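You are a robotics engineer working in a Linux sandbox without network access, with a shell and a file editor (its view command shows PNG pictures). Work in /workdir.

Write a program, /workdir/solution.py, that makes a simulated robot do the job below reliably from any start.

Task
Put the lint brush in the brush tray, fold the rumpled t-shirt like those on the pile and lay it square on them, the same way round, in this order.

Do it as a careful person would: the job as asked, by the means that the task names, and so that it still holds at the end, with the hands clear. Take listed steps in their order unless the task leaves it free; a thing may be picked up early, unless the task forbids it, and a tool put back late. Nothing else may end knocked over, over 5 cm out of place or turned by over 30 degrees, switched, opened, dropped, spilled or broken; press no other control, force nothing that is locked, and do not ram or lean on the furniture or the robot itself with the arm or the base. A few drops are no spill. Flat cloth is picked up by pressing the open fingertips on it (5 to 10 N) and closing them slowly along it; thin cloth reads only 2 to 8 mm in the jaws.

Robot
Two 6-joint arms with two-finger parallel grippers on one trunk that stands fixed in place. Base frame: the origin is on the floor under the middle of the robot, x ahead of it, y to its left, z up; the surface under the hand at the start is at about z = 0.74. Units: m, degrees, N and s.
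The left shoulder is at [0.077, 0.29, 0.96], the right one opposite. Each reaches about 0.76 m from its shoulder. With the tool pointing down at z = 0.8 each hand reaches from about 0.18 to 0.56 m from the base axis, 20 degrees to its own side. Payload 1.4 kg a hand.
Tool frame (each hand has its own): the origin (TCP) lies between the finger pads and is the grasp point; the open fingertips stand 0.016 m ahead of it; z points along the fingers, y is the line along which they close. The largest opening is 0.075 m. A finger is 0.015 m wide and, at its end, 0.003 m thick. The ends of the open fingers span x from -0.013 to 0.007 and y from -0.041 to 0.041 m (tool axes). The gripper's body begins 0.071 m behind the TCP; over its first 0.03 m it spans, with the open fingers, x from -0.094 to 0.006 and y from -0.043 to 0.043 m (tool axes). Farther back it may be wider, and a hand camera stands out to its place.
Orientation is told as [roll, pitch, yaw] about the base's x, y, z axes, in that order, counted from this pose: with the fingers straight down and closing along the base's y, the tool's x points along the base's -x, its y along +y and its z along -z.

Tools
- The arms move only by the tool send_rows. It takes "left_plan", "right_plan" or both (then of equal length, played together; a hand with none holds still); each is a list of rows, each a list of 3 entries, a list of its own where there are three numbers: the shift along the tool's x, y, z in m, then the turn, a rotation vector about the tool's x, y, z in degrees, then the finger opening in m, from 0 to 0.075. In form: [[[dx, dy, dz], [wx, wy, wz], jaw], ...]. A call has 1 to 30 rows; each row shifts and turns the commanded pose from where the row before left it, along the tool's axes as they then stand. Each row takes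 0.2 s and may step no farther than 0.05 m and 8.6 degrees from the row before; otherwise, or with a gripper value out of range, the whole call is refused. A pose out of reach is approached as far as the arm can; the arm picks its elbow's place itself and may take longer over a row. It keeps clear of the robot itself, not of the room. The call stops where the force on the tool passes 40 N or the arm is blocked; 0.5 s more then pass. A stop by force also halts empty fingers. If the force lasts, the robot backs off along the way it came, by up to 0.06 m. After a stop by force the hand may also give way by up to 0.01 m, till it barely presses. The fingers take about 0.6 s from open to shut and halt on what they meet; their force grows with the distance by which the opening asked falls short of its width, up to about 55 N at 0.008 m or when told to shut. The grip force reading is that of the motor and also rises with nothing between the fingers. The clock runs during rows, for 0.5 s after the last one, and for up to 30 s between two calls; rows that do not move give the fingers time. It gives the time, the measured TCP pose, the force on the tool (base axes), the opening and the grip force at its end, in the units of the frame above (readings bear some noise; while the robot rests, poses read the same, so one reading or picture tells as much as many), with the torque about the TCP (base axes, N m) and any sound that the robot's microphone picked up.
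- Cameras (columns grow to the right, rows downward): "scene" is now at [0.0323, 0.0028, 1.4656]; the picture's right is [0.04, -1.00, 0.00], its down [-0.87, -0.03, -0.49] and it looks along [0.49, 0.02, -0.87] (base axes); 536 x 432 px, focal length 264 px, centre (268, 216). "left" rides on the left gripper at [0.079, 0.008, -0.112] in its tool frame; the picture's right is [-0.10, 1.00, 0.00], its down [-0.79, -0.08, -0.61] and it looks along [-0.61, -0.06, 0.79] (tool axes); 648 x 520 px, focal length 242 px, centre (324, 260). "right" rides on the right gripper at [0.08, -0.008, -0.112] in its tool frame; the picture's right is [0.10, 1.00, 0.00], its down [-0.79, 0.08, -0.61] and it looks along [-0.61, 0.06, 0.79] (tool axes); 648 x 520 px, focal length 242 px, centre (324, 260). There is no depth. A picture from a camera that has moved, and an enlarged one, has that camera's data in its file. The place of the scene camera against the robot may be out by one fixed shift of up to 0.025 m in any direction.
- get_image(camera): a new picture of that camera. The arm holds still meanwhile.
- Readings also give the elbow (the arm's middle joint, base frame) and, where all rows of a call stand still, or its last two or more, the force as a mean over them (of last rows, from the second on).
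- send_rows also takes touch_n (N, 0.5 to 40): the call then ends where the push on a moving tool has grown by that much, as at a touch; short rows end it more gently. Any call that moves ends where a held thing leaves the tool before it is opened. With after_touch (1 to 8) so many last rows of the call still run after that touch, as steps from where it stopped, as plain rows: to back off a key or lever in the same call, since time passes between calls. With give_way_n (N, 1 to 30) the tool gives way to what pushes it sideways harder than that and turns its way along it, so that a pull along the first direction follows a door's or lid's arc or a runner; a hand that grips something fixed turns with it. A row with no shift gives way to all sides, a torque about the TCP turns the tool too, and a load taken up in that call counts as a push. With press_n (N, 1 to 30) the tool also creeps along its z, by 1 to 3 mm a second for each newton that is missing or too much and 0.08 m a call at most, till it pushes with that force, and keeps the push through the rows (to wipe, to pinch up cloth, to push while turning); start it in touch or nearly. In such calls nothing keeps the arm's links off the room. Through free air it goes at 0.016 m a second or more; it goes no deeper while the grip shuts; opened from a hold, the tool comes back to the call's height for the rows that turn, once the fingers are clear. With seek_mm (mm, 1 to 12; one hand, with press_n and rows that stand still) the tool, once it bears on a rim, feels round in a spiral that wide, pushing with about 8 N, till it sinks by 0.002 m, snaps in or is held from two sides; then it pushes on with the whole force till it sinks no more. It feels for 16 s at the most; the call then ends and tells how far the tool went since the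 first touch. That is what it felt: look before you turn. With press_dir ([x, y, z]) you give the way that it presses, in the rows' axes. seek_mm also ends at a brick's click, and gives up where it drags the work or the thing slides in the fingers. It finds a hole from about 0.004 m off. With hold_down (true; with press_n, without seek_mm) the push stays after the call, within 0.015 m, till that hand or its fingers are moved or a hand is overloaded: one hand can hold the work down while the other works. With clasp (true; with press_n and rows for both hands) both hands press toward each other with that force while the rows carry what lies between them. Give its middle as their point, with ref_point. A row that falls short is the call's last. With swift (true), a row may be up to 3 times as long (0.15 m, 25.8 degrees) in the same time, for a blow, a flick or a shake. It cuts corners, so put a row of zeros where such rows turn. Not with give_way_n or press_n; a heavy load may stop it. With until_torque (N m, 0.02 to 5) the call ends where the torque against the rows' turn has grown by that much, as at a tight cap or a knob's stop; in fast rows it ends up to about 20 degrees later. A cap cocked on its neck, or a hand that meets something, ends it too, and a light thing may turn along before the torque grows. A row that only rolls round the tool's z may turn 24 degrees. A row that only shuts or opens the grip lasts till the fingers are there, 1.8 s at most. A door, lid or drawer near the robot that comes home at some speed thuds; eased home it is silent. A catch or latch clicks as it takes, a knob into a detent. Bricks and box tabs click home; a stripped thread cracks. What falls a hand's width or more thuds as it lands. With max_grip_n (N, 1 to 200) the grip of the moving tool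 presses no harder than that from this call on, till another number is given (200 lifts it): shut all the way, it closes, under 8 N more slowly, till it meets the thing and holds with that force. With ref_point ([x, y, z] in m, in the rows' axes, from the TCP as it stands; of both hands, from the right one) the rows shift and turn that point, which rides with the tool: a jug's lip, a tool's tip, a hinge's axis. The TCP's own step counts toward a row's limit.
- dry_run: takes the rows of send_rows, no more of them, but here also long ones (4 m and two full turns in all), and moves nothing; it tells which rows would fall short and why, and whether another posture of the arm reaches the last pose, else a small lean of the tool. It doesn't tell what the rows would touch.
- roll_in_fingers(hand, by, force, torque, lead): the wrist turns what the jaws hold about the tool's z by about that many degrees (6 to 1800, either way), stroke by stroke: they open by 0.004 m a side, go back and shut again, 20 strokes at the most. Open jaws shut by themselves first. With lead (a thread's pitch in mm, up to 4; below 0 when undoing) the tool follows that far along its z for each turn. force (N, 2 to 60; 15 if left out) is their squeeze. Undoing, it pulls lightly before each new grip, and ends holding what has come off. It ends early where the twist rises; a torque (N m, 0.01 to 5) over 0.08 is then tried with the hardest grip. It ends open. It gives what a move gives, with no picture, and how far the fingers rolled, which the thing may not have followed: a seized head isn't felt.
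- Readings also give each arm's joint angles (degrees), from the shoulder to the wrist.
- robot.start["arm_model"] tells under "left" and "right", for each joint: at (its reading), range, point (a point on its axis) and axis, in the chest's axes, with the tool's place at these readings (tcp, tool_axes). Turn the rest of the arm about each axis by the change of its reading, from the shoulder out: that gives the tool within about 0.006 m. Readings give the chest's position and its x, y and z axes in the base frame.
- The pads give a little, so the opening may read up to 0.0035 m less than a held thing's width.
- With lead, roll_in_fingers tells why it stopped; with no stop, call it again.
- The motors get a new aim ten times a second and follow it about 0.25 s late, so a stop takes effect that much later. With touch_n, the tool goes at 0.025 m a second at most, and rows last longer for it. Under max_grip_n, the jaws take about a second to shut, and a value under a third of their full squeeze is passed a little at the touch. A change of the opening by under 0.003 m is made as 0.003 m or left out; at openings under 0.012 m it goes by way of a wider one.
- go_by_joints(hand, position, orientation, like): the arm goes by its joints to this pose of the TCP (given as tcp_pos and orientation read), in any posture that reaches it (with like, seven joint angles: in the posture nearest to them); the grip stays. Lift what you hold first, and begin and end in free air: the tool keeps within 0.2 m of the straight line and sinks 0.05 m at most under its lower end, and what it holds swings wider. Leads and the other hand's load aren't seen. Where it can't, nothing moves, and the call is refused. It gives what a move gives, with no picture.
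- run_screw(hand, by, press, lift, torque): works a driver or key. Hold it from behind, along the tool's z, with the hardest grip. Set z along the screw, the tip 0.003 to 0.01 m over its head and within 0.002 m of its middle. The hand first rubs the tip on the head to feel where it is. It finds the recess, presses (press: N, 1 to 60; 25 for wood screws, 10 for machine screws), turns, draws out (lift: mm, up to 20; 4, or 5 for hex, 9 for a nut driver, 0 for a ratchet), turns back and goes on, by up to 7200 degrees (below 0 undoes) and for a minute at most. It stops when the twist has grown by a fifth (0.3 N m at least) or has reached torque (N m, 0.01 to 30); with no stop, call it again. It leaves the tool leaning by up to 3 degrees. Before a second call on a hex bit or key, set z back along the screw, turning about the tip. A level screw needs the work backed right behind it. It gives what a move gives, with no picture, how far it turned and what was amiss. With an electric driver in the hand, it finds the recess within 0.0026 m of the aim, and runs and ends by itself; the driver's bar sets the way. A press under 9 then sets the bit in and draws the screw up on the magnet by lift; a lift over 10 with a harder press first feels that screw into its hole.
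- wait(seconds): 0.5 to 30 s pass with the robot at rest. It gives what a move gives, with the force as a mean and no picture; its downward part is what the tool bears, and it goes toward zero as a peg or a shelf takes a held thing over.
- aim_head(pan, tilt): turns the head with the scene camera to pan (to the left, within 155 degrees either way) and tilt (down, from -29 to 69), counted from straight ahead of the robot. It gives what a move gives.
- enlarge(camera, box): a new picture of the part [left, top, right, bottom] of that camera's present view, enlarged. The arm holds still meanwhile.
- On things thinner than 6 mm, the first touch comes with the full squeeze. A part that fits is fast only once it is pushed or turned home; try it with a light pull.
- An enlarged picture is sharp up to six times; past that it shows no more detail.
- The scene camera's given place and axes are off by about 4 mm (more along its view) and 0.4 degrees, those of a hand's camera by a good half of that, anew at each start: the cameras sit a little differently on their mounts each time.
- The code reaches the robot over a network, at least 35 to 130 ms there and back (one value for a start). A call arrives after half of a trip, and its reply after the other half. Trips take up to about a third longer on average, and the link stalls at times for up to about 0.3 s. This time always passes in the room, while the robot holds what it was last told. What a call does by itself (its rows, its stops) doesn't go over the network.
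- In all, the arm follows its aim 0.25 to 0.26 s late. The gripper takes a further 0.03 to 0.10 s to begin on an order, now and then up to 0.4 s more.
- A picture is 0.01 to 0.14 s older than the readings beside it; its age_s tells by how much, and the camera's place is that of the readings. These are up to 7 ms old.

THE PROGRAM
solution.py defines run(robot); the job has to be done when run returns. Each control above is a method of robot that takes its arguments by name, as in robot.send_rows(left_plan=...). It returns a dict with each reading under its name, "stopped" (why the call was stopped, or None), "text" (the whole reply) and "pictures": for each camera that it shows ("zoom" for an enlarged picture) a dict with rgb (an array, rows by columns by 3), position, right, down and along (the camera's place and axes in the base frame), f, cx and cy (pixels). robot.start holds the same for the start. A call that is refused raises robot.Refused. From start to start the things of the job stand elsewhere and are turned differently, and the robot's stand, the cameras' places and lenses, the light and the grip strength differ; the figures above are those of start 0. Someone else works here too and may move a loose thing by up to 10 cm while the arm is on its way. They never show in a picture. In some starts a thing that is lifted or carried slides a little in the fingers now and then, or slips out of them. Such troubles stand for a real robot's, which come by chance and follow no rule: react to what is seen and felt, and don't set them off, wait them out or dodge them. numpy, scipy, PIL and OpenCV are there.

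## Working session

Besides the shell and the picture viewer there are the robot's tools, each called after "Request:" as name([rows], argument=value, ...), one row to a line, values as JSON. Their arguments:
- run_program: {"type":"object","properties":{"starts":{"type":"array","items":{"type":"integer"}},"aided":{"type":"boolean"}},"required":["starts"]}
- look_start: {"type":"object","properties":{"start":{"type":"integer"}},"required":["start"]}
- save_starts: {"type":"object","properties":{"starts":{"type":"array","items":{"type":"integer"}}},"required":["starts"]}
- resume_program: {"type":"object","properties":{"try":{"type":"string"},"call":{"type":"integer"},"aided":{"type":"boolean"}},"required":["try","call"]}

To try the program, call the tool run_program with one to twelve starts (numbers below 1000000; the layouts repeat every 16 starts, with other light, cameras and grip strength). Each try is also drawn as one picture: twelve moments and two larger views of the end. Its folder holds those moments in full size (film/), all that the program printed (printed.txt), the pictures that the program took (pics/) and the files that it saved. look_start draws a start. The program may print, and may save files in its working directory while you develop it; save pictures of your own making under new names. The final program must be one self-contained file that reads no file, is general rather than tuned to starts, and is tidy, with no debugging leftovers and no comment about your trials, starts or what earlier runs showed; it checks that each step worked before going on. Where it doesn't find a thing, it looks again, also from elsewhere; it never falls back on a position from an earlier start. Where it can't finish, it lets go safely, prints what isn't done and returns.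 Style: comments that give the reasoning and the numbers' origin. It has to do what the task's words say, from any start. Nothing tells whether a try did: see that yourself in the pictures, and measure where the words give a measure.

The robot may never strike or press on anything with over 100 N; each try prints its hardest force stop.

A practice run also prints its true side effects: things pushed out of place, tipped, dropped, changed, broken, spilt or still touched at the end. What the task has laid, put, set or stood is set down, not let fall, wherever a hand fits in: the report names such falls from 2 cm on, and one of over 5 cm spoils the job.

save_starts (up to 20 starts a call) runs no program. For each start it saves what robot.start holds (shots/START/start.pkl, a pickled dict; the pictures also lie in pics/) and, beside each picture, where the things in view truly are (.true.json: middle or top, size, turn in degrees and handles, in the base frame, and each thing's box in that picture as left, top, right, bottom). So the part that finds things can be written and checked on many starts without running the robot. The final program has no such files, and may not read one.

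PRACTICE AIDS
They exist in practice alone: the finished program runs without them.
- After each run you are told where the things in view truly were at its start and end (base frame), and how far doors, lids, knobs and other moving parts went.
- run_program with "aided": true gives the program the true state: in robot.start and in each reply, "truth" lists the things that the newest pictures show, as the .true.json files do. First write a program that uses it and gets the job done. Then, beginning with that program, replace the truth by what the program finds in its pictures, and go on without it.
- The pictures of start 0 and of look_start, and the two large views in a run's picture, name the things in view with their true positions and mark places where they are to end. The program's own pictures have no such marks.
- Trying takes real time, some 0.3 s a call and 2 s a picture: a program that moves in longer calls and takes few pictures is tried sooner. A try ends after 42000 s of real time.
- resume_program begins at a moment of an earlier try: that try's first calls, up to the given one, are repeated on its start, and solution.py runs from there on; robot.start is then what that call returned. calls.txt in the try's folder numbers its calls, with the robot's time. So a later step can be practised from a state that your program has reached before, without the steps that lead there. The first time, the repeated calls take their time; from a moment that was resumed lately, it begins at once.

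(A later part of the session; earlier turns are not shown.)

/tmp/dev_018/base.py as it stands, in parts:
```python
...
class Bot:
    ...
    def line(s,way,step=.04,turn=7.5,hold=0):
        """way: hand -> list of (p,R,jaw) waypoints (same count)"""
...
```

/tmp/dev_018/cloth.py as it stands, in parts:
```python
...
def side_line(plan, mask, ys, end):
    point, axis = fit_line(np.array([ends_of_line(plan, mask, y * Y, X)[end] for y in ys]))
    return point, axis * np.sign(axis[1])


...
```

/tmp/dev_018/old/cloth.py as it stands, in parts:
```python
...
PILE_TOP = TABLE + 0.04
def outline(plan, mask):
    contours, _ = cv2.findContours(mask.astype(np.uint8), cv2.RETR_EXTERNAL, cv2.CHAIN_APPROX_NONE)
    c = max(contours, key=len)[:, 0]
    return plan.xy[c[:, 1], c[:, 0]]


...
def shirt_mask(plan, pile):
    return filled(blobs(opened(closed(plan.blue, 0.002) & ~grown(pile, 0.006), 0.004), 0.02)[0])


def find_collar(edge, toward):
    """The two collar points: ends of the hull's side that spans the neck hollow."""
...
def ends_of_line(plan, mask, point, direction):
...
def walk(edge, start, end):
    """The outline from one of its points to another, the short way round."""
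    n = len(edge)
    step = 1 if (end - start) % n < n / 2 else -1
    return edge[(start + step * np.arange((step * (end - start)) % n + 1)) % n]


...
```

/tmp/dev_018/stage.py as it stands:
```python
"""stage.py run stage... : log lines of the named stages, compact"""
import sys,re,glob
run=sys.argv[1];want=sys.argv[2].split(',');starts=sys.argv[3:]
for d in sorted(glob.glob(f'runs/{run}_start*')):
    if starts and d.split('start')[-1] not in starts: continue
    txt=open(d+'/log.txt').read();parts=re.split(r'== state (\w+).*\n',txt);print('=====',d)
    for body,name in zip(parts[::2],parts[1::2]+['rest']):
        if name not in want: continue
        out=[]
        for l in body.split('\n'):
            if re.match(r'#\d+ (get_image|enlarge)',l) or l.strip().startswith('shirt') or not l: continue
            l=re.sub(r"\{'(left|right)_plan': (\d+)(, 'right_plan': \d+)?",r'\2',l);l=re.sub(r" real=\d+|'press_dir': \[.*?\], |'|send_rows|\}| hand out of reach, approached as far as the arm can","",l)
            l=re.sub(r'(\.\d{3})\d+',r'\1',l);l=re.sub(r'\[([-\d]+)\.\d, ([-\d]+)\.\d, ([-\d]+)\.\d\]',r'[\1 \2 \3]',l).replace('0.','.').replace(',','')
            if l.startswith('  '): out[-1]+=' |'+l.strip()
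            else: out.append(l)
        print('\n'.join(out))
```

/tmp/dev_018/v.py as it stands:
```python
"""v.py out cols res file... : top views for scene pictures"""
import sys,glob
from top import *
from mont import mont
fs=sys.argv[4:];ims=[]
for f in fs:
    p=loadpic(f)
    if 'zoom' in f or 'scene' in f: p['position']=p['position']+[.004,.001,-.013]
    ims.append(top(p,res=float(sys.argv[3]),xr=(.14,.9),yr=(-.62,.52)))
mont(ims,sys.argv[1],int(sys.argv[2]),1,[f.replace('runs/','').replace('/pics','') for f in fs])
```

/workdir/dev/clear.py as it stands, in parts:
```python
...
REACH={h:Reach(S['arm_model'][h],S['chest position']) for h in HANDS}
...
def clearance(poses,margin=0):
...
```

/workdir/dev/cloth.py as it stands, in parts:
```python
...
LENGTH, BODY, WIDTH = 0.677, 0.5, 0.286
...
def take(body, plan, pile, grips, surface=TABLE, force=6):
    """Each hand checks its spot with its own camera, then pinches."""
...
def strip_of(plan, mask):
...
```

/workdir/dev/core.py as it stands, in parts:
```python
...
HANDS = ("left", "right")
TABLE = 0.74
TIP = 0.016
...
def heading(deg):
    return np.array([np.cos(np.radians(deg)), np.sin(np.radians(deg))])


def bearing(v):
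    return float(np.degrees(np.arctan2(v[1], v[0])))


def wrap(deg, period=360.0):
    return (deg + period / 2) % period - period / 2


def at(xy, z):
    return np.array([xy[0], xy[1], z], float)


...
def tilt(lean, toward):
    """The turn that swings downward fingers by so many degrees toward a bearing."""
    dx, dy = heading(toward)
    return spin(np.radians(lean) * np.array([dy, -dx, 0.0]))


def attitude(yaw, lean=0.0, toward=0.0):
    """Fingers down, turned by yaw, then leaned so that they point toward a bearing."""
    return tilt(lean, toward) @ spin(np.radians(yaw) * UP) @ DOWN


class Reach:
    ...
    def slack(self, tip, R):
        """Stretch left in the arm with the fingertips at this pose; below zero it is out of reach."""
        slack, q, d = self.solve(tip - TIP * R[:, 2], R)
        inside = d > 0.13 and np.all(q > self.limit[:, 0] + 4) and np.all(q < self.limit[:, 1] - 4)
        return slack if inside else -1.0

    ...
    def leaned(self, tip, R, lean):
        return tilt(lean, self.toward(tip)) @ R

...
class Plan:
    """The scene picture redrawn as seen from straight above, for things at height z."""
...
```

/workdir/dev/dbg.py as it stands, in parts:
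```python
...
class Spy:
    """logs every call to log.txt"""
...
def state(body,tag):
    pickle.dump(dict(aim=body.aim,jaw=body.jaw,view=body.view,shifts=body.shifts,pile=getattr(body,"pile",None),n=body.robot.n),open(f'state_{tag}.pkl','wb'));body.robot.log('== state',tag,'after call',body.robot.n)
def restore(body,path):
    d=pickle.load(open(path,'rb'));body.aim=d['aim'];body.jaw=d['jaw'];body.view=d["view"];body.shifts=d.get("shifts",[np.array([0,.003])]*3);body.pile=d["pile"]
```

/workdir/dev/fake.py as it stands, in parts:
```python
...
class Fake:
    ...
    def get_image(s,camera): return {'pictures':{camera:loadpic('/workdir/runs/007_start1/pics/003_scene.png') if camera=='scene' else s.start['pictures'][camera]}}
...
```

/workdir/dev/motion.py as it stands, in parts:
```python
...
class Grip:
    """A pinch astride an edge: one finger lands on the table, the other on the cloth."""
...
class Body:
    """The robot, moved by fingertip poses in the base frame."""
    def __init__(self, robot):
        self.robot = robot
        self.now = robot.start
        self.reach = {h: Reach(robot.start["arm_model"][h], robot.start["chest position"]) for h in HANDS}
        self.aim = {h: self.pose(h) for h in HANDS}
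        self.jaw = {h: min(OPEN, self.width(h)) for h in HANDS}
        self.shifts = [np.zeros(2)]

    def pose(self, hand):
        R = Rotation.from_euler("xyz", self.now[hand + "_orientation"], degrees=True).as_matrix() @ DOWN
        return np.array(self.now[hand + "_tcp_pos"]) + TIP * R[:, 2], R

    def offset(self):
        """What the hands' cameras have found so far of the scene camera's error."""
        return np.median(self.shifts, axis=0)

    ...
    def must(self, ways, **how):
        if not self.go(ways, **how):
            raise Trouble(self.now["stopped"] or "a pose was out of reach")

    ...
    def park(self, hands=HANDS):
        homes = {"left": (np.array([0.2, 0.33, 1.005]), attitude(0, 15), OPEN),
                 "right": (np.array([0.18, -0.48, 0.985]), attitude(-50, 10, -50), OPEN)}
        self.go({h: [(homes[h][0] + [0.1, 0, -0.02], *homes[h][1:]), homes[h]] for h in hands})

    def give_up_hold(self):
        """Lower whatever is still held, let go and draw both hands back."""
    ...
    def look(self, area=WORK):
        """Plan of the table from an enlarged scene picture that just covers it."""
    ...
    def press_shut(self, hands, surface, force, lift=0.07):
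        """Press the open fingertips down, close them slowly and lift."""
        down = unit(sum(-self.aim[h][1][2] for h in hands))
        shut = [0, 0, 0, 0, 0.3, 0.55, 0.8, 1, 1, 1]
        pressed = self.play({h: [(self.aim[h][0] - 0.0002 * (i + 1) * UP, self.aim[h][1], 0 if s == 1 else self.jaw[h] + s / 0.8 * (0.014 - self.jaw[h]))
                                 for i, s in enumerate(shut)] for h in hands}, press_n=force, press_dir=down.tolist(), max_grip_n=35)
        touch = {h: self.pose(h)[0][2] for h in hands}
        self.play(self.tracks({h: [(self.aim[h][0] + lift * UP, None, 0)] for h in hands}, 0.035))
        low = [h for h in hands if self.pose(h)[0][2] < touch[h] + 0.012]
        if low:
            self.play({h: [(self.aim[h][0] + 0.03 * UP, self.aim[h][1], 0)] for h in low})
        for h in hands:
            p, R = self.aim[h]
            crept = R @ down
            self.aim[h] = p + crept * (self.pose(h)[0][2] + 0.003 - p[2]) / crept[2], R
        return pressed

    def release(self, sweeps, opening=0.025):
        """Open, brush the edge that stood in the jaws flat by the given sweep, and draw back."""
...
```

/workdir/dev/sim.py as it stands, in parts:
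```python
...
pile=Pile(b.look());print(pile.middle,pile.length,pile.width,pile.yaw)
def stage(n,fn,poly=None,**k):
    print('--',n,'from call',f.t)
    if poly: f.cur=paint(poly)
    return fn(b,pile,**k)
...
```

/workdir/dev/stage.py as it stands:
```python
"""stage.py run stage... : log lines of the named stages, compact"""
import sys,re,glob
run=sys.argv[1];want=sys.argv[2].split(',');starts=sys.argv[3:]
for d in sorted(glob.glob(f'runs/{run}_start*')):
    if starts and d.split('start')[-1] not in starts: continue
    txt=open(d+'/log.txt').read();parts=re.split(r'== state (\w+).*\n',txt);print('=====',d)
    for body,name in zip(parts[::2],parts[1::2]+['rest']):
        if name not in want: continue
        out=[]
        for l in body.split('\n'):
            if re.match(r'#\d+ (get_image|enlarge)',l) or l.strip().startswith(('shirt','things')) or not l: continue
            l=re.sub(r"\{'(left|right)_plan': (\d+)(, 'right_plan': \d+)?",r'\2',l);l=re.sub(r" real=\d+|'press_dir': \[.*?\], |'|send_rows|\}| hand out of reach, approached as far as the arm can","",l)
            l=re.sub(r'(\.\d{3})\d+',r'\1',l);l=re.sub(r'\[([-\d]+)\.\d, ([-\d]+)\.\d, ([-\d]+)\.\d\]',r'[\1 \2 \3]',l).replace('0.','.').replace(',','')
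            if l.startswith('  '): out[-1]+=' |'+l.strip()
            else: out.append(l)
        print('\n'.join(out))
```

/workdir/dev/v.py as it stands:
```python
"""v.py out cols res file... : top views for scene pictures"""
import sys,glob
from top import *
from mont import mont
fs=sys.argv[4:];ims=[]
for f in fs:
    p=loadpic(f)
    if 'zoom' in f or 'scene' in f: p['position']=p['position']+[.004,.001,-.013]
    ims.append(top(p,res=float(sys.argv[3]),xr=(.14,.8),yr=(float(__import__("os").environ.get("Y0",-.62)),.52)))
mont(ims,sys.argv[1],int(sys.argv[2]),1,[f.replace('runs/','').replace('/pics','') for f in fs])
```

```bash
cd /workdir; python3 - <<'E'
import re
s=open('dev/motion.py').read()
s=s.replace('''        self.shifts = [np.zeros(2)]
''','''        self.shifts = [np.zeros(2)]
        self.touch = {}
''')
s=s.replace('''        touch = {h: self.pose(h)[0][2] for h in hands}
''','''        self.touch.update({h: self.pose(h)[0] for h in hands})
''').replace("< touch[h] + 0.012]","< self.touch[h][2] + 0.012]")
open('dev/motion.py','w').write(s)
E
cat > dev/planQ.py <<'E'
from cloth import *


def fold_far(body, pile, grip_out=0.135, short=0.03, extra=0.0, end_lean=38, rise=0.8):
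    plan = body.look()
    mask = shirt_mask(plan, pile.mask)
    edge = outline(plan, mask)
    low, high = np.percentile(edge[:, 1], [1, 99])
    point, axis = side_line(plan, mask, np.linspace(low + 0.06, high - 0.05, 25), 0)
    across = np.array([axis[1], -axis[0]])
    collar = find_collar(edge, -axis)
    width = WIDTH if collar is None else np.clip(WIDTH / 2 + ((collar[0] + collar[1]) / 2 - point) @ across, 0.28, 0.294)
    corner = edge[np.argmax(edge @ (across + axis))]
    top = walk(edge, int(np.argmax(edge @ (across - 0.5 * axis))), int(np.argmax(edge @ -axis)))
    top = top[np.linalg.norm(top - top[0], axis=1) > 0.025]
    sleeve = top[np.argmin(np.abs((top - point) @ across - width - grip_out))]
    body.robot.log('far', point.round(3), round(bearing(axis), 1), 'collar', collar and [round((c - point) @ across, 3) for c in collar[:2]], width, 'corner', corner, sleeve)
    grips = {"left": Grip(corner - 0.008 * across, heading(bearing(-axis) - 18), bearing(across) - 18, 0.008, 0.045),
             "right": Grip(sleeve, heading(bearing(axis) + 30), bearing(across) + 30, 0.008, 0.044)}
    spots = take(body, plan, pile, grips)
    beyond = {h: (g.xy - point) @ across - width for h, g in grips.items()}

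    def place(h, part, z, more=0.0):
        """part: 1 at the grip, 0 over the fold, -1 at the mirrored grip."""
        lean = np.interp(part, [-1, 1], [end_lean, 20])
        yaw = grips[h].yaw * np.clip(part, -0.4, 1)
        return at(spots[h] + ((part - 1) * beyond[h] - more) * across, TABLE + z), tilt(lean, 0) @ attitude(yaw), None

    body.must({h: [place(h, 0.55, 0.02 + 0.6 * rise * b), place(h, 0, 0.015 + rise * b), place(h, -0.5, 0.02 + 0.5 * rise * b), place(h, -1, 0.04, -short)] for h, b in beyond.items()}, step=0.025)
    now = body.look()
    fold, direction = side_line(now, shirt_mask(now, pile.mask), np.linspace(0.0, 0.26, 20), 1)
    wide = {h: (fold + direction * ((g.xy - fold) @ axis) - point) @ across - width for h, g in grips.items()}
    body.robot.log('held', {h: round(w, 4) for h, w in wide.items()})
    more = {h: np.clip(2 * w, 0.0, 0.06) - short + extra for h, w in wide.items()}
    body.must({h: [place(h, -1, 0.03, more[h] - 0.004), place(h, -1, 0.012, more[h])] for h in HANDS}, step=0.015)
    body.release({h: -0.015 * across for h in HANDS})
    body.park()


def corners_of(plan, mask, end):
    """A strip's near and far corners at one end (-1: right, 1: left), and its direction."""
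    edge, near, far, axis, across = strip_of(plan, mask)
    return edge, axis, across, [ends_of_line(plan, mask, line[0] + inset * across, line[1])[end > 0] - inset * across for line, inset in ((near, 0.018), (far, -0.018))]


def fold_collar(body, pile, yaw=30, turn_y=-0.195, fold_y=-0.228, size=0.36):
    plan = body.look()
    mask = shirt_mask(plan, pile.mask)
    edge, axis, across, (near, far) = corners_of(plan, mask, -1)
    middle = (near + far) / 2
    hem = ends_of_line(plan, mask, middle, axis)[1]
    length, tips = (hem - middle) @ axis, middle @ axis - (edge @ axis).min()
    turned = bearing(across)
    body.robot.log('strip', round(turned, 1), near, far, 'length', round(length, 3), 'tips', round(tips, 3))
    grips = {"left": Grip(near + 0.014 * across, heading(turned + 90 - yaw), turned - yaw, 0.012, 0.048, dip=4),
             "right": Grip(far - 0.014 * across, heading(turned + 90 + yaw), turned + yaw, 0.012, 0.048, dip=6)}
    spots = take(body, plan, pile, {"left": grips["left"]})
    body.must({"left": (None, tilt(48, -115) @ attitude(-yaw), None)})
    spots.update(take(body, plan, pile, {"right": grips["right"]}))
    span = (spots["right"] - spots["left"]) @ across + 0.002
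    base = (spots["left"] + spots["right"]) / 2

    def go(stops, step, **how):
        ways = {h: [] for h in HANDS}
        for y, z, part, left, right in stops:
            xy = base + (y - base[1]) * axis
            ways["left"].append((at(xy - span / 2 * across, z), tilt(left, -115) @ attitude(-yaw * part), None))
            ways["right"].append((at(xy + span / 2 * across, z), tilt(right, 90) @ attitude(yaw * part), None))
        body.must(ways, step=step, **how)

    upper = size - tips - 0.012
    hem_y = fold_y + length + tips - size - 0.012
    high = TABLE + length - 0.012 - (hem_y - turn_y) + 0.03
    go([(turn_y, 0.86, 1, 55, 20), (turn_y, high, 0.5, 62, 25)], 0.03, rest=1)
    body.robot.log('top', round(high, 3), 'hem', round(hem_y, 3))
    body.robot.get_image(camera="scene")
    end = fold_y + upper
    go([(turn_y, TABLE + upper - 0.02, 0.3, 62, 25), (fold_y + 0.45 * upper, TABLE + 0.02 + 0.62 * upper, -0.2, 30, 15)], 0.03)
    body.look()
    go([(end - 0.05, TABLE + 0.1, -0.8, 0, 10), (end, TABLE + 0.05, -1, 0, 10), (end + 0.004, TABLE + 0.022, -1, 0, 10)], [0.03, 0.025, 0.015])
    body.release({"left": 0.014 * heading(turned + 90 + yaw), "right": 0.014 * heading(turned + 90 - yaw)})
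    body.park()


def stack(body, pile, below=0.04):
    plan = body.look()
    plan = Plan(plan.pic, TABLE + 0.012, plan.area)
    mask = shirt_mask(plan, pile.mask)
    edge, axis, across, (near, far) = corners_of(plan, mask, 1)
    sides = ends_of_line(plan, mask, (near + far) / 2 - below * axis, across)
    turned = bearing(across)
    body.robot.log('packet', round(turned, 1), near, far, 'size', np.ptp(edge @ axis).round(3), np.ptp(edge @ across).round(3), sides)
    grips = {"left": Grip(sides[0], across, turned - 90, 0.014, 0.056, dip=12), "right": Grip(sides[1], -across, turned + 90, 0.014, 0.056, dip=10)}
    spots = take(body, plan, pile, {"right": grips["right"]}, force=8)
    spots.update(take(body, plan, pile, {"left": grips["left"]}, force=8))
    body.robot.log('spots', spots, body.touch)
    middle = ((near + far) / 2 @ across) * across + ((edge @ axis).max() + (edge @ axis).min()) / 2 * axis
    ahead = heading(wrap(pile.yaw, 180))
    left = np.array([-ahead[1], ahead[0]])
    goals = {h: pile.middle + body.offset() + ((g.xy - middle) @ axis) * ahead - ((g.xy - middle) @ across) * left for h, g in grips.items()}
    hang = np.mean([g.xy @ axis for g in grips.values()]) - (edge @ axis).min()
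    span = np.linalg.norm(spots["right"] - spots["left"]) - 0.004
    mid, first = (spots["left"] + spots["right"]) / 2, bearing(spots["right"] - spots["left"])
    end, last = (goals["left"] + goals["right"]) / 2, bearing(goals["right"] - goals["left"])
    body.robot.log('carry', spots, goals, round(hang, 3))

    def go(stops, step, **how):
        ways = {h: [] for h in HANDS}
        for xy, z, turn, pitch, inward in stops:
            ways["left"].append((at(xy - span / 2 * heading(turn), z), tilt(pitch[0], turn + 90) @ tilt(inward[0], turn) @ attitude(0.75 * turn - 90), None))
            ways["right"].append((at(xy + span / 2 * heading(turn), z), tilt(pitch[1], turn + 90) @ tilt(inward[1], turn + 180) @ attitude(turn + 90), None))
        body.must(ways, step=step, **how)

    high = PILE_TOP + hang + 0.04
    start = end - (hang - 0.01) * ahead
    go([(mid - 0.03 * axis, 0.85, first, (0, 38), (15, 10)), (mid - 0.1 * axis, 0.94, first, (0, 35), (20, 10))], 0.03)
    body.look()
    go([(mid - 0.16 * axis, 1.06, first, (0, 35), (25, 10)), (mid - 0.19 * axis, high, first - 10, (0, 35), (30, 10))], 0.03)
    body.robot.get_image(camera="scene")
    go([(np.array([0.34, -0.28]), high, -50, (10, 35), (45, 15)), (end * [0, 1] + [0.28, 0], high, last, (10, 35), (55, 15)), (start, high, last, (0, 30), (60, 15))], 0.03, rest=2)
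    body.robot.get_image(camera="scene")
    body.robot.get_image(camera="right")
    go([(start, high - 0.035, last, (0, 30), (60, 15)), (start + 0.05 * ahead, high - 0.075, last, (10, 35), (55, 15)), (end - 0.06 * ahead, PILE_TOP + 0.11, last, (30, 40), (40, 20)),
        (end - 0.01 * ahead, PILE_TOP + 0.06, last, (30, 35), (38, 25)), (end, PILE_TOP + 0.025, last, (20, 20), (42, 30))], 0.025)
    body.robot.get_image(camera="scene")
    body.robot.get_image(camera="right")
    body.release({"left": 0.025 * left, "right": -0.025 * left}, opening=0.03)
    body.go({"left": (np.array([0.3, 0.0, 0.98]), attitude(-90), None), "right": (np.array([0.3, -0.52, 0.96]), attitude(-20), None)})
    body.park()
E
cat > /tmp/simQ.py <<'E'
import sys;sys.path.insert(0,'/workdir/dev')
from sim import *
import planQ
DOWNP=[(.215,.435),(.59,.435),(.59,.05),(.66,.02),(.71,-.07),(.58,-.19),(.44,-.245),(.43,-.23),(.36,-.22),(.29,-.23),(.278,-.245),(.215,-.215)]
STRIP=[(.215,.435),(.5,.435),(.5,-.21),(.44,-.24),(.43,-.23),(.36,-.22),(.29,-.23),(.278,-.24),(.215,-.21)]
PACKQ=[(.215,-.225),(.215,.1),(.278,.13),(.29,.12),(.43,.12),(.44,.13),(.5,.1),(.5,-.225)]
stage('far',planQ.fold_far,DOWNP);stage('collar',planQ.fold_collar,STRIP);stage('stack',planQ.stack,PACKQ);print(f.now['clock'])
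E
python3 /tmp/simQ.py; grep -v "^#\|^   " /tmp/f_start0/log.txt
```

```text
[ 0.36881494 -0.389617  ] 0.3566902160644531 0.2831850891113281 0.8615261912345886
-- far from call 1
CLOSE call 8 -0.006 right platform 6 [[0.36, 0.42, 0.83], [0.31, -0.13, 0.83]]
-- collar from call 10
CLOSE call 10 0.01 left platform 15 [[0.29, -0.21, 0.8], [0.18, -0.48, 1.0]]
CLOSE call 11 0.001 left platform 0 [[0.28, -0.2, 0.78], [0.18, -0.48, 1.0]]
CLOSE call 12 0.001 left platform 1 [[0.28, -0.2, 0.75], [0.18, -0.48, 1.0]]
CLOSE call 13 0.001 left platform 9 [[0.28, -0.2, 0.75], [0.18, -0.48, 1.0]]
CLOSE call 14 0.001 left platform 0 [[0.28, -0.2, 0.79], [0.18, -0.48, 1.0]]
CLOSE call 22 -0.009 Lrail-Rcam 12 [[0.29, -0.07, 0.97], [0.49, -0.09, 0.97]]
CLOSE call 23 -0.031 Lrail-Rcam 4 [[0.29, 0.02, 0.89], [0.49, 0.01, 0.89]]
CLOSE call 24 -0.021 Lrail-Rcam 1 [[0.29, 0.1, 0.78], [0.49, 0.1, 0.77]]
CLOSE call 25 0.006 Lrail-Rcam 0 [[0.28, 0.13, 0.88], [0.47, 0.05, 0.87]]
-- stack from call 26
CLOSE call 35 0.008 Lfore-Rupper 1 [[0.23, 0.06, 0.83], [0.5, 0.04, 0.82]]
CLOSE call 38 -0.025 Lrail2-Rupper 20 [[0.2, -0.25, 1.12], [0.19, -0.52, 1.12]]
CLOSE call 39 -0.025 Lrail2-Rupper 0 [[0.2, -0.25, 1.11], [0.19, -0.52, 1.11]]
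103.0
far [0.225 0.059] 90.0 collar [np.float64(0.059), np.float64(0.231)] 0.2882168965356914 corner [0.598 0.432] [ 0.648 -0.14 ]
sight left [0.588 0.424] [0. 0.] 0
sight right [ 0.644 -0.133] [0. 0.] 0
held {'left': np.float64(0.0846), 'right': np.float64(0.0929)}
strip 0.0 [ 0.22461858 -0.22077496] [ 0.51196539 -0.22069996] length 0.655 tips 0.019
sight left [ 0.245 -0.21 ] [0. 0.] 0
sight right [ 0.492 -0.21 ] [0. 0.] 0
top 1.144 hem 0.074
packet -0.0 [0.22118419 0.10609152] [0.50795503 0.10834964] size 0.352 0.288 (array([0.22355735, 0.06726383]), array([0.50655733, 0.06717703]))
sight right [0.493 0.067] [0. 0.] 0
sight left [0.238 0.067] [0. 0.] 0
spots {'right': array([0.49255733, 0.06718132]), 'left': array([0.23755735, 0.06725953])} {'left': array([0.23255907, 0.06036922, 0.74182591]), 'right': array([0.49577855, 0.05045672, 0.74086032])}
carry {'right': array([0.49255733, 0.06718132]), 'left': array([0.23755735, 0.06725953])} {'left': array([ 0.4840911 , -0.26086917]), 'right': array([ 0.48792526, -0.51584034])} 0.293
```

```bash
cd /workdir; python3 - <<'E'
s=open('dev/planQ.py').read()
s=s.replace("yaw=30, turn_y","yaw=50, turn_y")
s=s.replace('''(mid - 0.19 * axis, high, first - 10, (0, 35), (30, 10))]''','''(mid - 0.19 * axis, high, first - 10, (10, 35), (35, 10))]''')
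s=s.replace('''high, -50, (10, 35), (45, 15)), (end * [0, 1] + [0.28, 0], high, last, (10, 35), (55, 15)), (start, high, last, (0, 30), (60, 15))]''','''high, -50, (35, 40), (55, 15)), (end * [0, 1] + [0.28, 0], high, last, (55, 45), (70, 15)), (start, high, last, (55, 45), (75, 15))]''')
s=s.replace('''go([(start, high - 0.035, last, (0, 30), (60, 15)), (start + 0.05 * ahead, high - 0.075, last, (10, 35), (55, 15)), (end - 0.06 * ahead, PILE_TOP + 0.11, last, (30, 40), (40, 20)),''','''go([(start, high - 0.035, last, (55, 45), (75, 15)), (start + 0.05 * ahead, high - 0.075, last, (55, 45), (70, 15)), (end - 0.06 * ahead, PILE_TOP + 0.11, last, (40, 40), (45, 20)),''')
open('dev/planQ.py','w').write(s)
E
python3 /tmp/simQ.py
```

```text
[ 0.36881494 -0.389617  ] 0.3566902160644531 0.2831850891113281 0.8615261912345886
-- far from call 1
CLOSE call 8 -0.006 right platform 6 [[0.36, 0.42, 0.83], [0.31, -0.13, 0.83]]
-- collar from call 10
CLOSE call 11 0.007 left platform 0 [[0.26, -0.2, 0.78], [0.18, -0.48, 1.0]]
CLOSE call 12 0.007 left platform 0 [[0.26, -0.2, 0.77], [0.18, -0.48, 1.0]]
CLOSE call 13 0.007 left platform 0 [[0.26, -0.2, 0.75], [0.18, -0.48, 1.0]]
CLOSE call 14 0.007 left platform 0 [[0.26, -0.2, 0.79], [0.18, -0.48, 1.0]]
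CLOSE call 22 -0.004 Lrail-Rcam 11 [[0.27, -0.07, 0.97], [0.49, -0.09, 0.97]]
CLOSE call 23 -0.013 Lrail-Rcam 1 [[0.27, -0.04, 0.94], [0.49, -0.05, 0.94]]
-- stack from call 26
CLOSE call 35 0.008 Lfore-Rupper 1 [[0.23, 0.06, 0.83], [0.5, 0.04, 0.82]]
CLOSE call 37 0.004 left fore-post 7 [[0.23, -0.1, 1.12], [0.48, -0.16, 1.12]]
UNREACH call 38 right 20 [ 0.191 -0.518  1.119] 0.116 [  95.  148. -104.] 0.4
CLOSE call 38 -0.005 left fore-post 6 [[0.24, -0.16, 1.12], [0.43, -0.33, 1.12]]
UNREACH call 39 left 15 [ 0.365 -0.252  0.939] 0.124 [-20.  94. 117.] 0.39
CLOSE call 39 -0.03 Lrail-Rupper 2 [[0.2, -0.25, 1.1], [0.19, -0.52, 1.11]]
103.4
```

```bash
cd /workdir; cat > /tmp/r3.py <<'E'
import sys;sys.path.insert(0,'/workdir/dev')
from clear import *
import itertools
def fit(h,p,R):
    R=REACH[h].leaned(p,R,REACH[h].lean(p,R));return (p-TIP*R[:,2],R),REACH[h].slack(p,R)
for mid,z,turn in [((.36,-.1),1.06,0),((.35,-.17),1.11,-15),((.33,-.28),1.11,-50),((.27,-.385),1.11,-90),((.195,-.385),1.11,-90),((.25,-.385),1.04,-90),((.36,-.385),.94,-90)]:
    res=[];mid=np.array(mid)
    for pl,il,yl,pr,ir in itertools.product((0,25,50,75),(25,45,65,80),(0,20,40),(0,20,40),(-20,0,15)):
        a,sl=fit('left',at(mid-.128*heading(turn),z),tilt(pl,turn+90)@tilt(il,turn)@attitude(turn-90+yl));b,sr=fit('right',at(mid+.128*heading(turn),z),tilt(pr,turn+90)@tilt(ir,turn+180)@attitude(turn+90))
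        if min(sl,sr)<.01: continue
        c=clearance({'left':a,'right':b},.035);res.append((round(float(c[0]),3),c[1],pl,il,yl,pr,ir))
    res.sort(reverse=True);print(mid,z,turn,len(res),sum(r[0]>.015 for r in res))
    best={}
    for r in res: best.setdefault(r[2:5],r)
    print('  ',[(r[0],*r[2:]) for r in list(best.values())[:12]])
E
python3 /tmp/r3.py
```

```text
[ 0.36 -0.1 ] 1.06 0 270 21
   [(0.037, 0, 25, 40, 40, 0), (0.03, 0, 25, 20, 40, 0), (0.027, 25, 25, 40, 40, 15), (0.02, 0, 25, 0, 40, 15), (0.019, 25, 25, 20, 40, 15), (0.013, 50, 25, 40, 40, 15), (0.011, 25, 25, 0, 40, 15), (0.011, 0, 45, 40, 40, 15), (0.006, 75, 25, 40, 40, 15), (0.006, 50, 25, 20, 40, 15), (0.003, 0, 45, 20, 40, 15), (0.0, 75, 25, 20, 40, 15)]
[ 0.35 -0.17] 1.11 -15 324 16
   [(0.033, 0, 25, 40, 40, 15), (0.023, 0, 25, 20, 40, 15), (0.015, 0, 25, 0, 40, 15), (0.005, 25, 25, 40, 40, 15), (0.001, 0, 45, 40, 40, 15), (-0.004, 25, 25, 20, 40, 15), (-0.007, 0, 45, 20, 40, 15), (-0.011, 25, 25, 0, 40, 15), (-0.014, 50, 25, 40, 40, 15), (-0.014, 0, 45, 0, 40, 15), (-0.019, 25, 45, 40, 40, 15), (-0.019, 0, 65, 40, 40, 15)]
[ 0.33 -0.28] 1.11 -50 324 70
   [(0.047, 0, 25, 40, 40, 15), (0.04, 0, 25, 20, 40, 15), (0.036, 0, 45, 40, 40, 15), (0.035, 0, 25, 0, 40, 15), (0.029, 0, 45, 20, 40, 15), (0.024, 0, 45, 0, 40, 15), (0.023, 0, 65, 40, 40, 15), (0.016, 0, 65, 20, 40, 15), (0.015, 0, 80, 40, 40, 15), (0.012, 0, 65, 0, 40, 15), (0.009, 0, 80, 20, 40, 15), (0.006, 0, 80, 0, 40, 15)]
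[ 0.27  -0.385] 1.11 -90 243 188
   [(0.075, 0, 80, 40, 40, 15), (0.075, 0, 80, 20, 40, 15), (0.075, 0, 80, 0, 40, 15), (0.075, 0, 65, 40, 40, -20), (0.075, 0, 65, 20, 40, -20), (0.074, 0, 65, 0, 40, -20), (0.074, 0, 45, 40, 40, -20), (0.071, 25, 80, 20, 40, 0), (0.07, 25, 80, 40, 40, -20), (0.067, 0, 45, 0, 40, -20), (0.066, 0, 45, 20, 40, -20), (0.065, 50, 80, 40, 40, 15)]
[ 0.195 -0.385] 1.11 -90 270 24
   [(0.036, 0, 80, 40, 0, -20), (0.032, 0, 80, 0, 0, -20), (0.03, 0, 80, 20, 0, -20), (0.024, 25, 80, 20, 0, -20), (0.024, 0, 65, 0, 0, -20), (0.023, 0, 65, 40, 0, -20), (0.021, 25, 80, 40, 0, -20), (0.019, 50, 80, 40, 0, -20), (0.019, 0, 65, 20, 0, -20), (0.013, 0, 45, 0, 0, -20), (0.012, 0, 45, 40, 0, -20), (0.008, 0, 25, 0, 0, -20)]
[ 0.25  -0.385] 1.04 -90 243 164
   [(0.075, 0, 80, 40, 40, 15), (0.073, 0, 80, 0, 40, 15), (0.072, 0, 80, 20, 40, 15), (0.066, 25, 80, 20, 40, 15), (0.066, 0, 65, 0, 40, 15), (0.064, 25, 80, 40, 40, 15), (0.062, 0, 65, 40, 40, -20), (0.061, 0, 65, 20, 40, 15), (0.06, 50, 80, 40, 40, 15), (0.053, 0, 45, 40, 40, -20), (0.05, 0, 45, 0, 40, 15), (0.048, 25, 65, 20, 40, 15)]
[ 0.36  -0.385] 0.94 -90 216 215
   [(0.075, 50, 80, 40, 40, 15), (0.075, 50, 65, 40, 40, 15), (0.075, 25, 80, 40, 40, 15), (0.075, 25, 80, 20, 40, 15), (0.075, 25, 65, 40, 40, 15), (0.075, 25, 65, 20, 40, 15), (0.075, 25, 45, 40, 40, 15), (0.075, 25, 45, 20, 40, 15), (0.075, 0, 80, 40, 40, 15), (0.075, 0, 80, 20, 40, 15), (0.075, 0, 80, 0, 40, 15), (0.075, 0, 65, 40, 40, 15)]
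```

```bash
cd /workdir; python3 - <<'E'
s=open('dev/planQ.py').read()
s=s.replace("attitude(0.75 * turn - 90)","attitude(turn - 70)")
s=s.replace('''(mid - 0.16 * axis, 1.06, first, (0, 35), (25, 10)), (mid - 0.19 * axis, high, first - 10, (10, 35), (35, 10))]''','''(mid - 0.15 * axis, 1.06, first, (0, 40), (20, 10)), (mid - 0.18 * axis + [0.01, 0], high, first - 10, (0, 40), (20, 15))]''')
s=s.replace('''high, -50, (35, 40), (55, 15)), (end * [0, 1] + [0.28, 0], high, last, (55, 45), (70, 15)), (start, high, last, (55, 45), (75, 15))]''','''high, -50, (0, 40), (40, 15)), (end * [0, 1] + [0.28, 0], high, last, (0, 25), (75, -10)), (start, high, last, (0, 0), (80, -20))]''')
s=s.replace('''go([(start, high - 0.035, last, (55, 45), (75, 15)), (start + 0.05 * ahead, high - 0.075, last, (55, 45), (70, 15)),''','''go([(start, high - 0.035, last, (0, 0), (80, -20)), (start + 0.05 * ahead, high - 0.075, last, (20, 25), (75, -5)),''')
s=s.replace("start = end - (hang - 0.01) * ahead","start = end - (hang - 0.016) * ahead")
s=s.replace("0.62 * upper, -0.2, 30, 15)","0.62 * upper, -0.7, 30, 15)").replace("TABLE + upper - 0.02, 0.3, 62, 25)","TABLE + upper - 0.02, 0.2, 62, 25)").replace("TABLE + 0.1, -0.8, 0, 10)","TABLE + 0.1, -1, 0, 10)")
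s=s.replace("tilt(right, 90) @ attitude(yaw * part)","tilt(right, 90) @ attitude(yaw * max(1.8 * part - 0.8, -1.1))")
s=s.replace("tilt(left, -115) @ attitude(-yaw * part)","tilt(left, -115) @ attitude(-yaw * part)")
open('dev/planQ.py','w').write(s)
E
python3 /tmp/simQ.py
```

```text
[ 0.36881494 -0.389617  ] 0.3566902160644531 0.2831850891113281 0.8615261912345886
-- far from call 1
CLOSE call 8 -0.006 right platform 6 [[0.36, 0.42, 0.83], [0.31, -0.13, 0.83]]
-- collar from call 10
CLOSE call 11 0.007 left platform 0 [[0.26, -0.2, 0.78], [0.18, -0.48, 1.0]]
CLOSE call 12 0.007 left platform 0 [[0.26, -0.2, 0.77], [0.18, -0.48, 1.0]]
CLOSE call 13 0.007 left platform 0 [[0.26, -0.2, 0.75], [0.18, -0.48, 1.0]]
CLOSE call 14 0.007 left platform 0 [[0.26, -0.2, 0.79], [0.18, -0.48, 1.0]]
CLOSE call 22 0.011 Lrail-Rcam 11 [[0.27, -0.13, 1.02], [0.49, -0.15, 1.02]]
-- stack from call 26
CLOSE call 35 0.008 Lfore-Rupper 1 [[0.23, 0.06, 0.83], [0.5, 0.04, 0.82]]
105.4
```

```bash
cd /workdir; python3 - <<'E'
s=open('dev/planQ.py').read()
s=s.replace("heading(turned + 90 - yaw), turned - yaw, 0.012, 0.048, dip=4)","heading(turned + 30), turned - 60, 0.012, 0.048, dip=3)")
open('dev/planQ.py','w').write(s)
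E
python3 /tmp/simQ.py | head -8
cat > solution.py <<'E'
import sys;sys.path.insert(0,'/workdir/dev')
from planQ import *
import dbg,traceback
def run(robot):
    robot=dbg.Spy(robot);b=Body(robot);dbg.restore(b,'/workdir/runs/031_start0/state_flat.pkl');pile=b.pile
    try:
        fold_far(b,pile);dbg.state(b,'strip')
        fold_collar(b,pile);dbg.state(b,'packet')
        stack(b,pile);dbg.state(b,'done')
    except Exception as e: print(repr(e),traceback.format_exc().split('\n')[-6:-3]);b.give_up_hold()
    b.look();b.look((.16,.62,-.6,-.2))
E
```

```text
[ 0.36881494 -0.389617  ] 0.3566902160644531 0.2831850891113281 0.8615261912345886
-- far from call 1
CLOSE call 8 -0.006 right platform 6 [[0.36, 0.42, 0.83], [0.31, -0.13, 0.83]]
-- collar from call 10
CLOSE call 11 0.011 left platform 0 [[0.25, -0.2, 0.78], [0.18, -0.48, 1.0]]
CLOSE call 12 0.011 left platform 0 [[0.25, -0.2, 0.77], [0.18, -0.48, 1.0]]
CLOSE call 13 0.011 left platform 0 [[0.25, -0.2, 0.75], [0.18, -0.48, 1.0]]
CLOSE call 14 0.011 left platform 0 [[0.25, -0.2, 0.79], [0.18, -0.48, 1.0]]
```

Request:
resume_program(try="031_start0", call=115, aided=true)

```text
start 0: the program ran to its end; ended at 277 s after 55 calls; force stops 0; side effects: none; picture: runs/033_start0/film.png
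truly, at the start (base frame, m): lint brush middle [0.439, 0.333, 0.752], turned -24.0 degrees; brush tray top [0.726, -0.392, 0.744], turned -59.0 degrees; cleanroom t-shirt middle [0.451, -0.041, 0.754], its own corners (two of the hem, then the upper outer ends) [[0.212, 0.164, 0.742], [0.201, -0.19, 0.764], [0.577, -0.237, 0.743], [0.594, 0.231, 0.747]], the middle of its top edge [0.597, -0.049, 0.77], 44% lying open; folded cleanroom t-shirt middle [0.367, -0.396, 0.769], turned -89.0 degrees; folded cleanroom t-shirt middle [0.385, -0.403, 0.749], turned -91.0 degrees
truly, at the end (base frame, m): lint brush middle [0.739, -0.386, 0.756], turned -57.0 degrees; brush tray top [0.726, -0.392, 0.744], turned -59.0 degrees; cleanroom t-shirt middle [0.355, 0.068, 0.748], its own corners (two of the hem, then the upper outer ends) [[0.309, 0.423, 0.747], [0.432, 0.426, 0.77], [0.44, -0.133, 0.753], [0.388, -0.121, 0.746]], the middle of its top edge [0.351, -0.235, 0.742], 51% lying open; folded cleanroom t-shirt middle [0.364, -0.395, 0.769], turned -80.0 degrees; folded cleanroom t-shirt middle [0.375, -0.39, 0.749], turned -85.0 degrees
Trouble('the fingers got no cloth') ['    spots.update(take(body, plan, pile, {"right": grips["right"]}))', '                 ~~~~^^^^^^^^^^^^^^^^^^^^^^^^^^^^^^^^^^^^^^^^^^^^^', '  File "/workdir/dev/cloth.py", line 31, in take']
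```

```bash
cd /workdir; python3 dev/stage.py 033 strip,rest; ls runs/033_start0/pics | grep png | tr '\n' ' '; P=runs/033_start0/pics; Y0=-.4 python3 dev/v.py view/a.png 3 .0015 $(ls $P/*zoom.png | head -4)
```

```text
===== runs/033_start0
far [.217 .103] 9.4 collar [np.float64(.058) np.float64(.22)] .282 corner [.588 .438] [ .636 -.146]
#2  22 t=201.8 |l [.574 .426 .825] [1 -14 -17] F [0 0 0] w .045 g .0 |r [.616 -.151 .815] [-1 -26 31] F [-11 -2 -0] w .043 g .0
sight left [.578 .43 ] [ .006 -.003] .009
sight right [ .632 -.139] [-.004 -.002] .015
#5  2 t=202.9 |l [.575 .431 .783] [1 -14 -17] F [-2 -1 2] w .045 g .1 |r [.619 -.149 .784] [-1 -27 31] F [1 0 2] w .043 g .1
#6  1 t=203.6 |l [.571 .430 .773] [1 -14 -17] F [3 0 0] w .045 g .1 |r [.607 -.151 .763] [-0 -26 31] F [5 0 0] w .043 g .0
#7  1 t=204.4 |l [.572 .431 .775] [1 -14 -17] F [-8 -3 -0] w .045 g .1 |r [.609 -.150 .770] [-0 -26 31] F [-5 -2 -2] w .043 g .0
#8  2 t=205.3 |l [.576 .432 .761] [1 -14 -17] F [-7 -1 4] w .045 g .0 |r [.617 -.148 .765] [-1 -28 31] F [-0 -1 2] w .043 g .0
#9  10 press_n: 6 max_grip_n: 35 t=209.3 |l [.577 .428 .759] [0 -15 -17] F [0 -1 8] w .002 g 33.7 |r [.628 -.139 .756] [-1 -30 31] F [-7 -1 8] w .002 g 33.5
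#10  2 t=21.2 |l [.562 .424 .779] [-1 -12 -17] F [0 0 -4] w .002 g 34.2 |r [.606 -.145 .772] [0 -25 30] F [1 -0 -3] w .002 g 33.3
#11  14 t=213.6 |l [.443 .423 .803] [-5 -36 8] F [5 1 -2] w .002 g 33.9 |r [.383 -.142 .809] [8 -36 -13] F [5 3 -1] w .002 g 33.9
held {left: np.float64(.017) right: np.float64(-.011)
#13  5 t=215.3 |l [.411 .425 .785] [-5 -38 8] F [0 -0 3] w .002 g 34.1 |r [.384 -.141 .788] [9 -36 -14] F [0 -0 2] w .002 g 34.1
#14  8 t=217.6 |l [.360 .426 .860] [-5 -37 9] F [1 -1 -3] w .025 g .0 |r [.337 -.145 .863] [7 -36 -13] F [0 -1 -1] w .025 g .1
#15  12 t=22.6 |l [.203 .328 1.038] [0 -16 0] F [2 -2 1] w .075 g .1 |r [.181 -.481 1.028] [-1 -11 -49] F [1 -0 0] w .074 g .1
strip -1.1 [ .230 -.224] [ .476 -.241] length .67 tips .017
#17  17 t=224.7 |l [.260 -.216 .817] [3 -20 -62] F [-4 15 -0] w .048 g .1
sight left [ .255 -.219] [-.005 -.013] .005
#19  2 t=225.7 |l [.244 -.223 .786] [3 -20 -62] F [1 -2 1] w .056 g .0
#20  1 t=226.4 |l [.243 -.220 .776] [3 -20 -62] F [-2 5 3] w .056 g .2
#21  2 t=227.4 |l [.243 -.222 .763] [3 -20 -62] F [0 0 5] w .056 g .0
#22  10 press_n: 6 max_grip_n: 35 t=231.9 |l [.248 -.226 .761] [4 -22 -62] F [0 -5 9] w .003 g 34.3
#23  2 t=233.0 |l [.244 -.212 .781] [4 -18 -62] F [5 -11 -3] w .002 g 33.3
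#24  6 t=234.7 |l [.251 -.210 .788] [-42 -18 -42] F [3 -4 -1] w .002 g 33.6
#25  19 t=239.1 |r [.454 -.242 .832] [4 0 49] F [-2 -1 1] w .047 g .1
sight right [ .454 -.233] [-.024 -.006] .001
#27  2 t=24.1 |r [.440 -.242 .792] [3 -0 49] F [6 1 7] w .047 g .1
#28  1 t=24.9 |r [.439 -.241 .791] [2 -1 49] F [4 0 11] w .047 g .1
#29  1 t=241.6 |r [.439 -.240 .788] [0 -1 49] F [2 0 15] w .047 g .0
#30  2 t=242.6 |r [.440 -.242 .786] [0 -1 49] F [-4 0 23] w .047 g .1
#31  10 press_n: 6 max_grip_n: 35 t=246.1 |r [.445 -.246 .790] [-1 -1 50] F [0 -1 10] w .0 g 42.3
#32  2 t=247.1 |r [.414 -.242 .829] [5 2 49] F [1 -0 -2] w .0 g 42.8
#33  1 t=248.4 |r [.447 -.238 .812] [5 1 49] F [-6 -0 1] w .048 g .0
sight right [ .454 -.233] [-.024 -.009] .002
#35  2 t=249.4 |r [.443 -.242 .793] [3 -0 49] F [6 2 7] w .048 g .0
#36  1 t=25.1 |r [.442 -.242 .791] [2 -1 49] F [5 4 11] w .048 g .0
#37  1 t=25.9 |r [.442 -.241 .788] [1 -3 49] F [3 3 13] w .048 g .1
#38  2 t=251.8 |r [.442 -.241 .786] [1 -3 49] F [-0 3 23] w .047 g .1
#39  10 press_n: 8 max_grip_n: 35 t=255.6 |r [.447 -.247 .787] [-0 -3 50] F [-0 0 12] w .0 g 22.3
#40  2 t=256.6 |r [.410 -.252 .823] [5 2 50] F [3 0 -3] w .0 g 22.2
#41  1 t=257.9 |r [.446 -.243 .814] [4 0 49] F [-6 -1 0] w .047 g .1
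sight right [ .454 -.233] [-.024 -.003] .019
#43  2 t=258.9 |r [.444 -.238 .791] [3 0 49] F [7 1 8] w .047 g .1
#44  1 t=259.7 |r [.443 -.237 .789] [1 -1 49] F [2 -1 9] w .047 g .1
#45  1 t=26.5 |r [.442 -.237 .787] [0 -2 49] F [4 0 14] w .047 g .0
#46  2 t=261.4 |r [.442 -.239 .786] [-0 -2 49] F [-1 0 22] w .047 g .0
#47  10 press_n: 10 max_grip_n: 35 t=265.0 |r [.446 -.240 .786] [-0 -2 49] F [3 1 15] w .0 g 21.6
#48  2 t=265.9 |r [.407 -.242 .814] [6 3 49] F [0 -0 -3] w .0 g 22.2
#49  2 t=266.9 !!left: row 2 (row 2: the arm would meet the other arm; short by .006 m and .0 degrees) |l [.274 -.212 .783] [-43 -19 -42] F [-6 7 1] w .002 g 33.5
#50  1 t=268.1 |l [.274 -.213 .784] [-44 -19 -42] F [-4 4 2] w .044 g .0 |r [.41 -.239 .817] [6 2 49] F [1 -0 -2] w .044 g .2
#51  4 t=269.0 !!right: row 2 (row 2: the arm would meet the other arm; short by .012 m and .0 degrees) |l [.274 -.208 .835] [-43 -17 -42] F [-1 1 -2] w .044 g .1 |r [.411 -.239 .859] [5 2 49] F [-0 -0 -2] w .044 g .0
#52  15 t=272.6 |r [.179 -.481 1.002] [0 -10 -50] F [3 -2 1] w .072 g .1
#53  16 t=276.4 |l [.203 .332 1.023] [-1 -15 -0] F [3 -1 1] w .072 g .0
143_zoom.png 146_left.png 147_right.png 156_zoom.png 160_zoom.png 162_left.png 172_right.png 180_right.png 189_right.png 202_zoom.png 203_zoom.png 
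```

View /workdir/view/a.png

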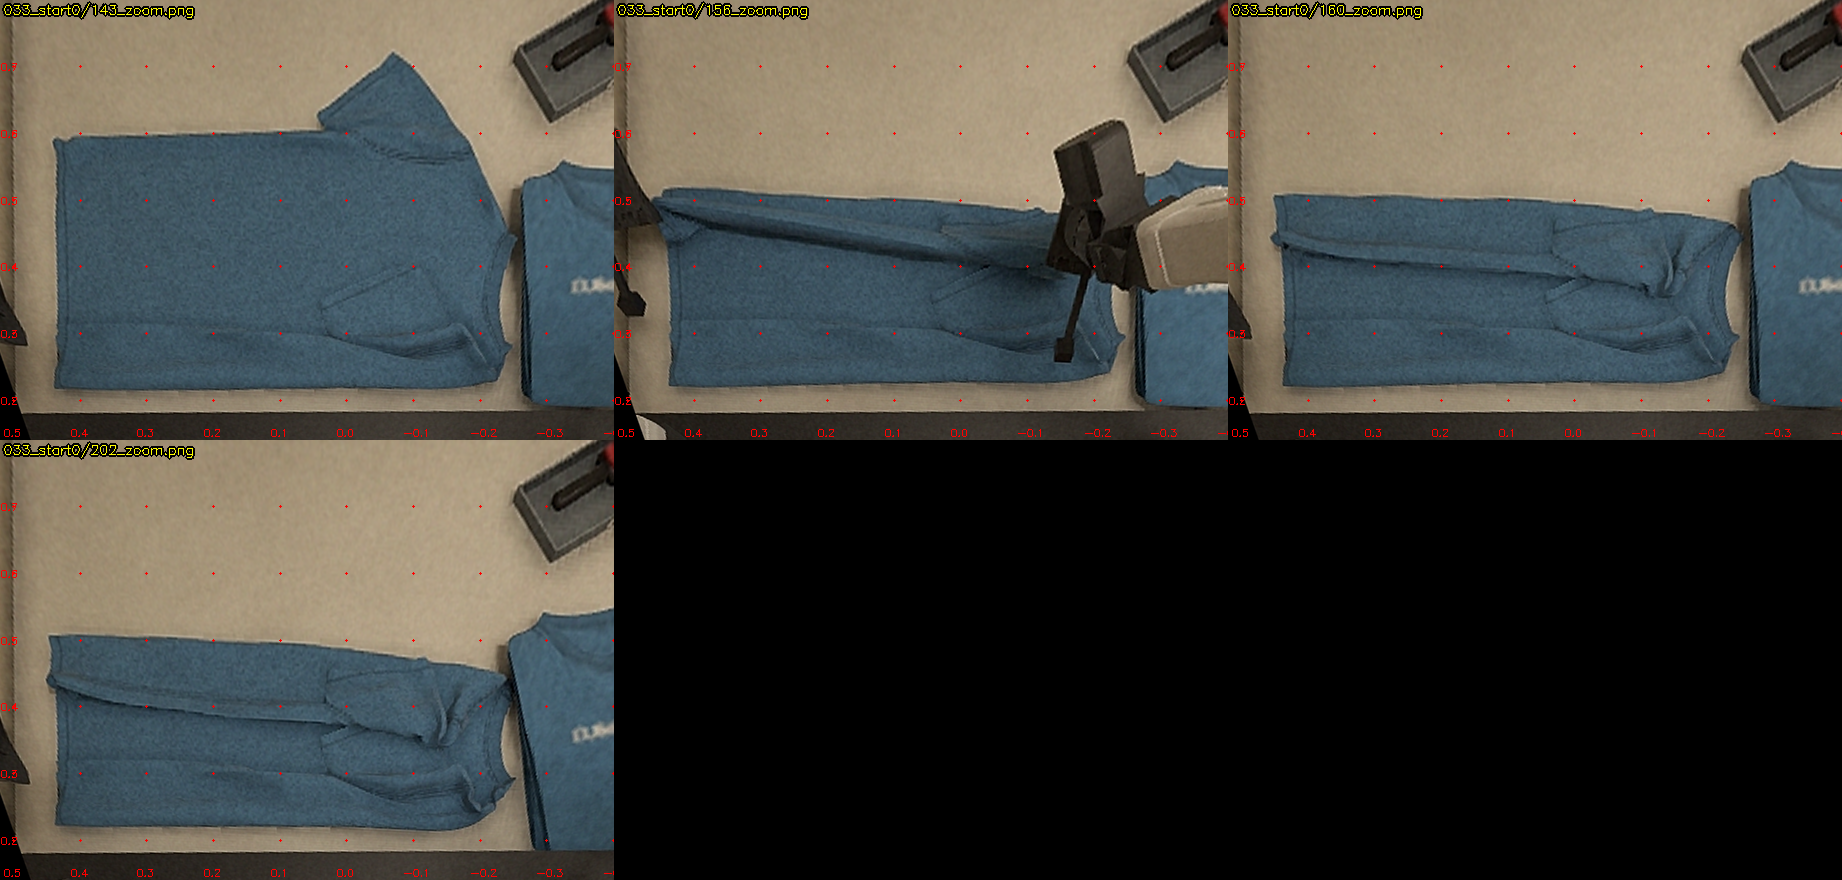

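```bash
cd /workdir; python3 - <<'E'
s=open('dev/planQ.py').read()
s=s.replace("grip_out=0.135","grip_out=0.165")
s=s.replace('''    beyond = {h: (g.xy - point) @ across - width for h, g in grips.items()}''','''    beyond = {h: (g.xy - point) @ across - width - {"left": 0.0, "right": 0.027}[h] for h, g in grips.items()}''')
s=s.replace("rise=0.8","rise=0.7")
s=s.replace('''    more = {h: np.clip(2 * w, 0.0, 0.06) - short + extra for h, w in wide.items()}''','''    more = {h: np.clip(2 * (w - {"left": 0.0, "right": 0.012}[h]), 0.0, 0.06) - short + extra for h, w in wide.items()}''')
s=s.replace('''    grips = {"left": Grip(near + 0.014 * across, heading(turned + 30), turned - 60, 0.012, 0.048, dip=3),
             "right": Grip(far - 0.014 * across, heading(turned + 90 + yaw), turned + yaw, 0.012, 0.048, dip=6)}''','''    level = max((near[1] + far[1]) / 2 + 0.008, pile.edge[:, 1].max() + 0.038)
    sides = ends_of_line(plan, mask, middle + (level - middle[1]) * axis, across)
    grips = {"left": Grip(sides[0], heading(turned + 25), turned - 65, 0.013, 0.05, dip=3),
             "right": Grip(sides[1], heading(turned + 155), turned + 65, 0.013, 0.05, dip=6)}
    length, tips = length - (level - middle[1]), tips + level - middle[1]''')
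open('dev/planQ.py','w').write(s)
E
python3 /tmp/simQ.py
```

```text
[ 0.36881494 -0.389617  ] 0.3566902160644531 0.2831850891113281 0.8615261912345886
-- far from call 1
-- collar from call 10
CLOSE call 11 0.012 left platform 0 [[0.24, -0.19, 0.78], [0.18, -0.48, 1.0]]
CLOSE call 12 0.012 left platform 1 [[0.24, -0.19, 0.75], [0.18, -0.48, 1.0]]
CLOSE call 13 0.012 left platform 9 [[0.24, -0.19, 0.75], [0.18, -0.48, 1.0]]
CLOSE call 14 0.013 left platform 0 [[0.24, -0.19, 0.79], [0.18, -0.48, 1.0]]
-- stack from call 26
CLOSE call 35 0.008 Lfore-Rupper 1 [[0.23, 0.06, 0.83], [0.5, 0.04, 0.82]]
106.0
```

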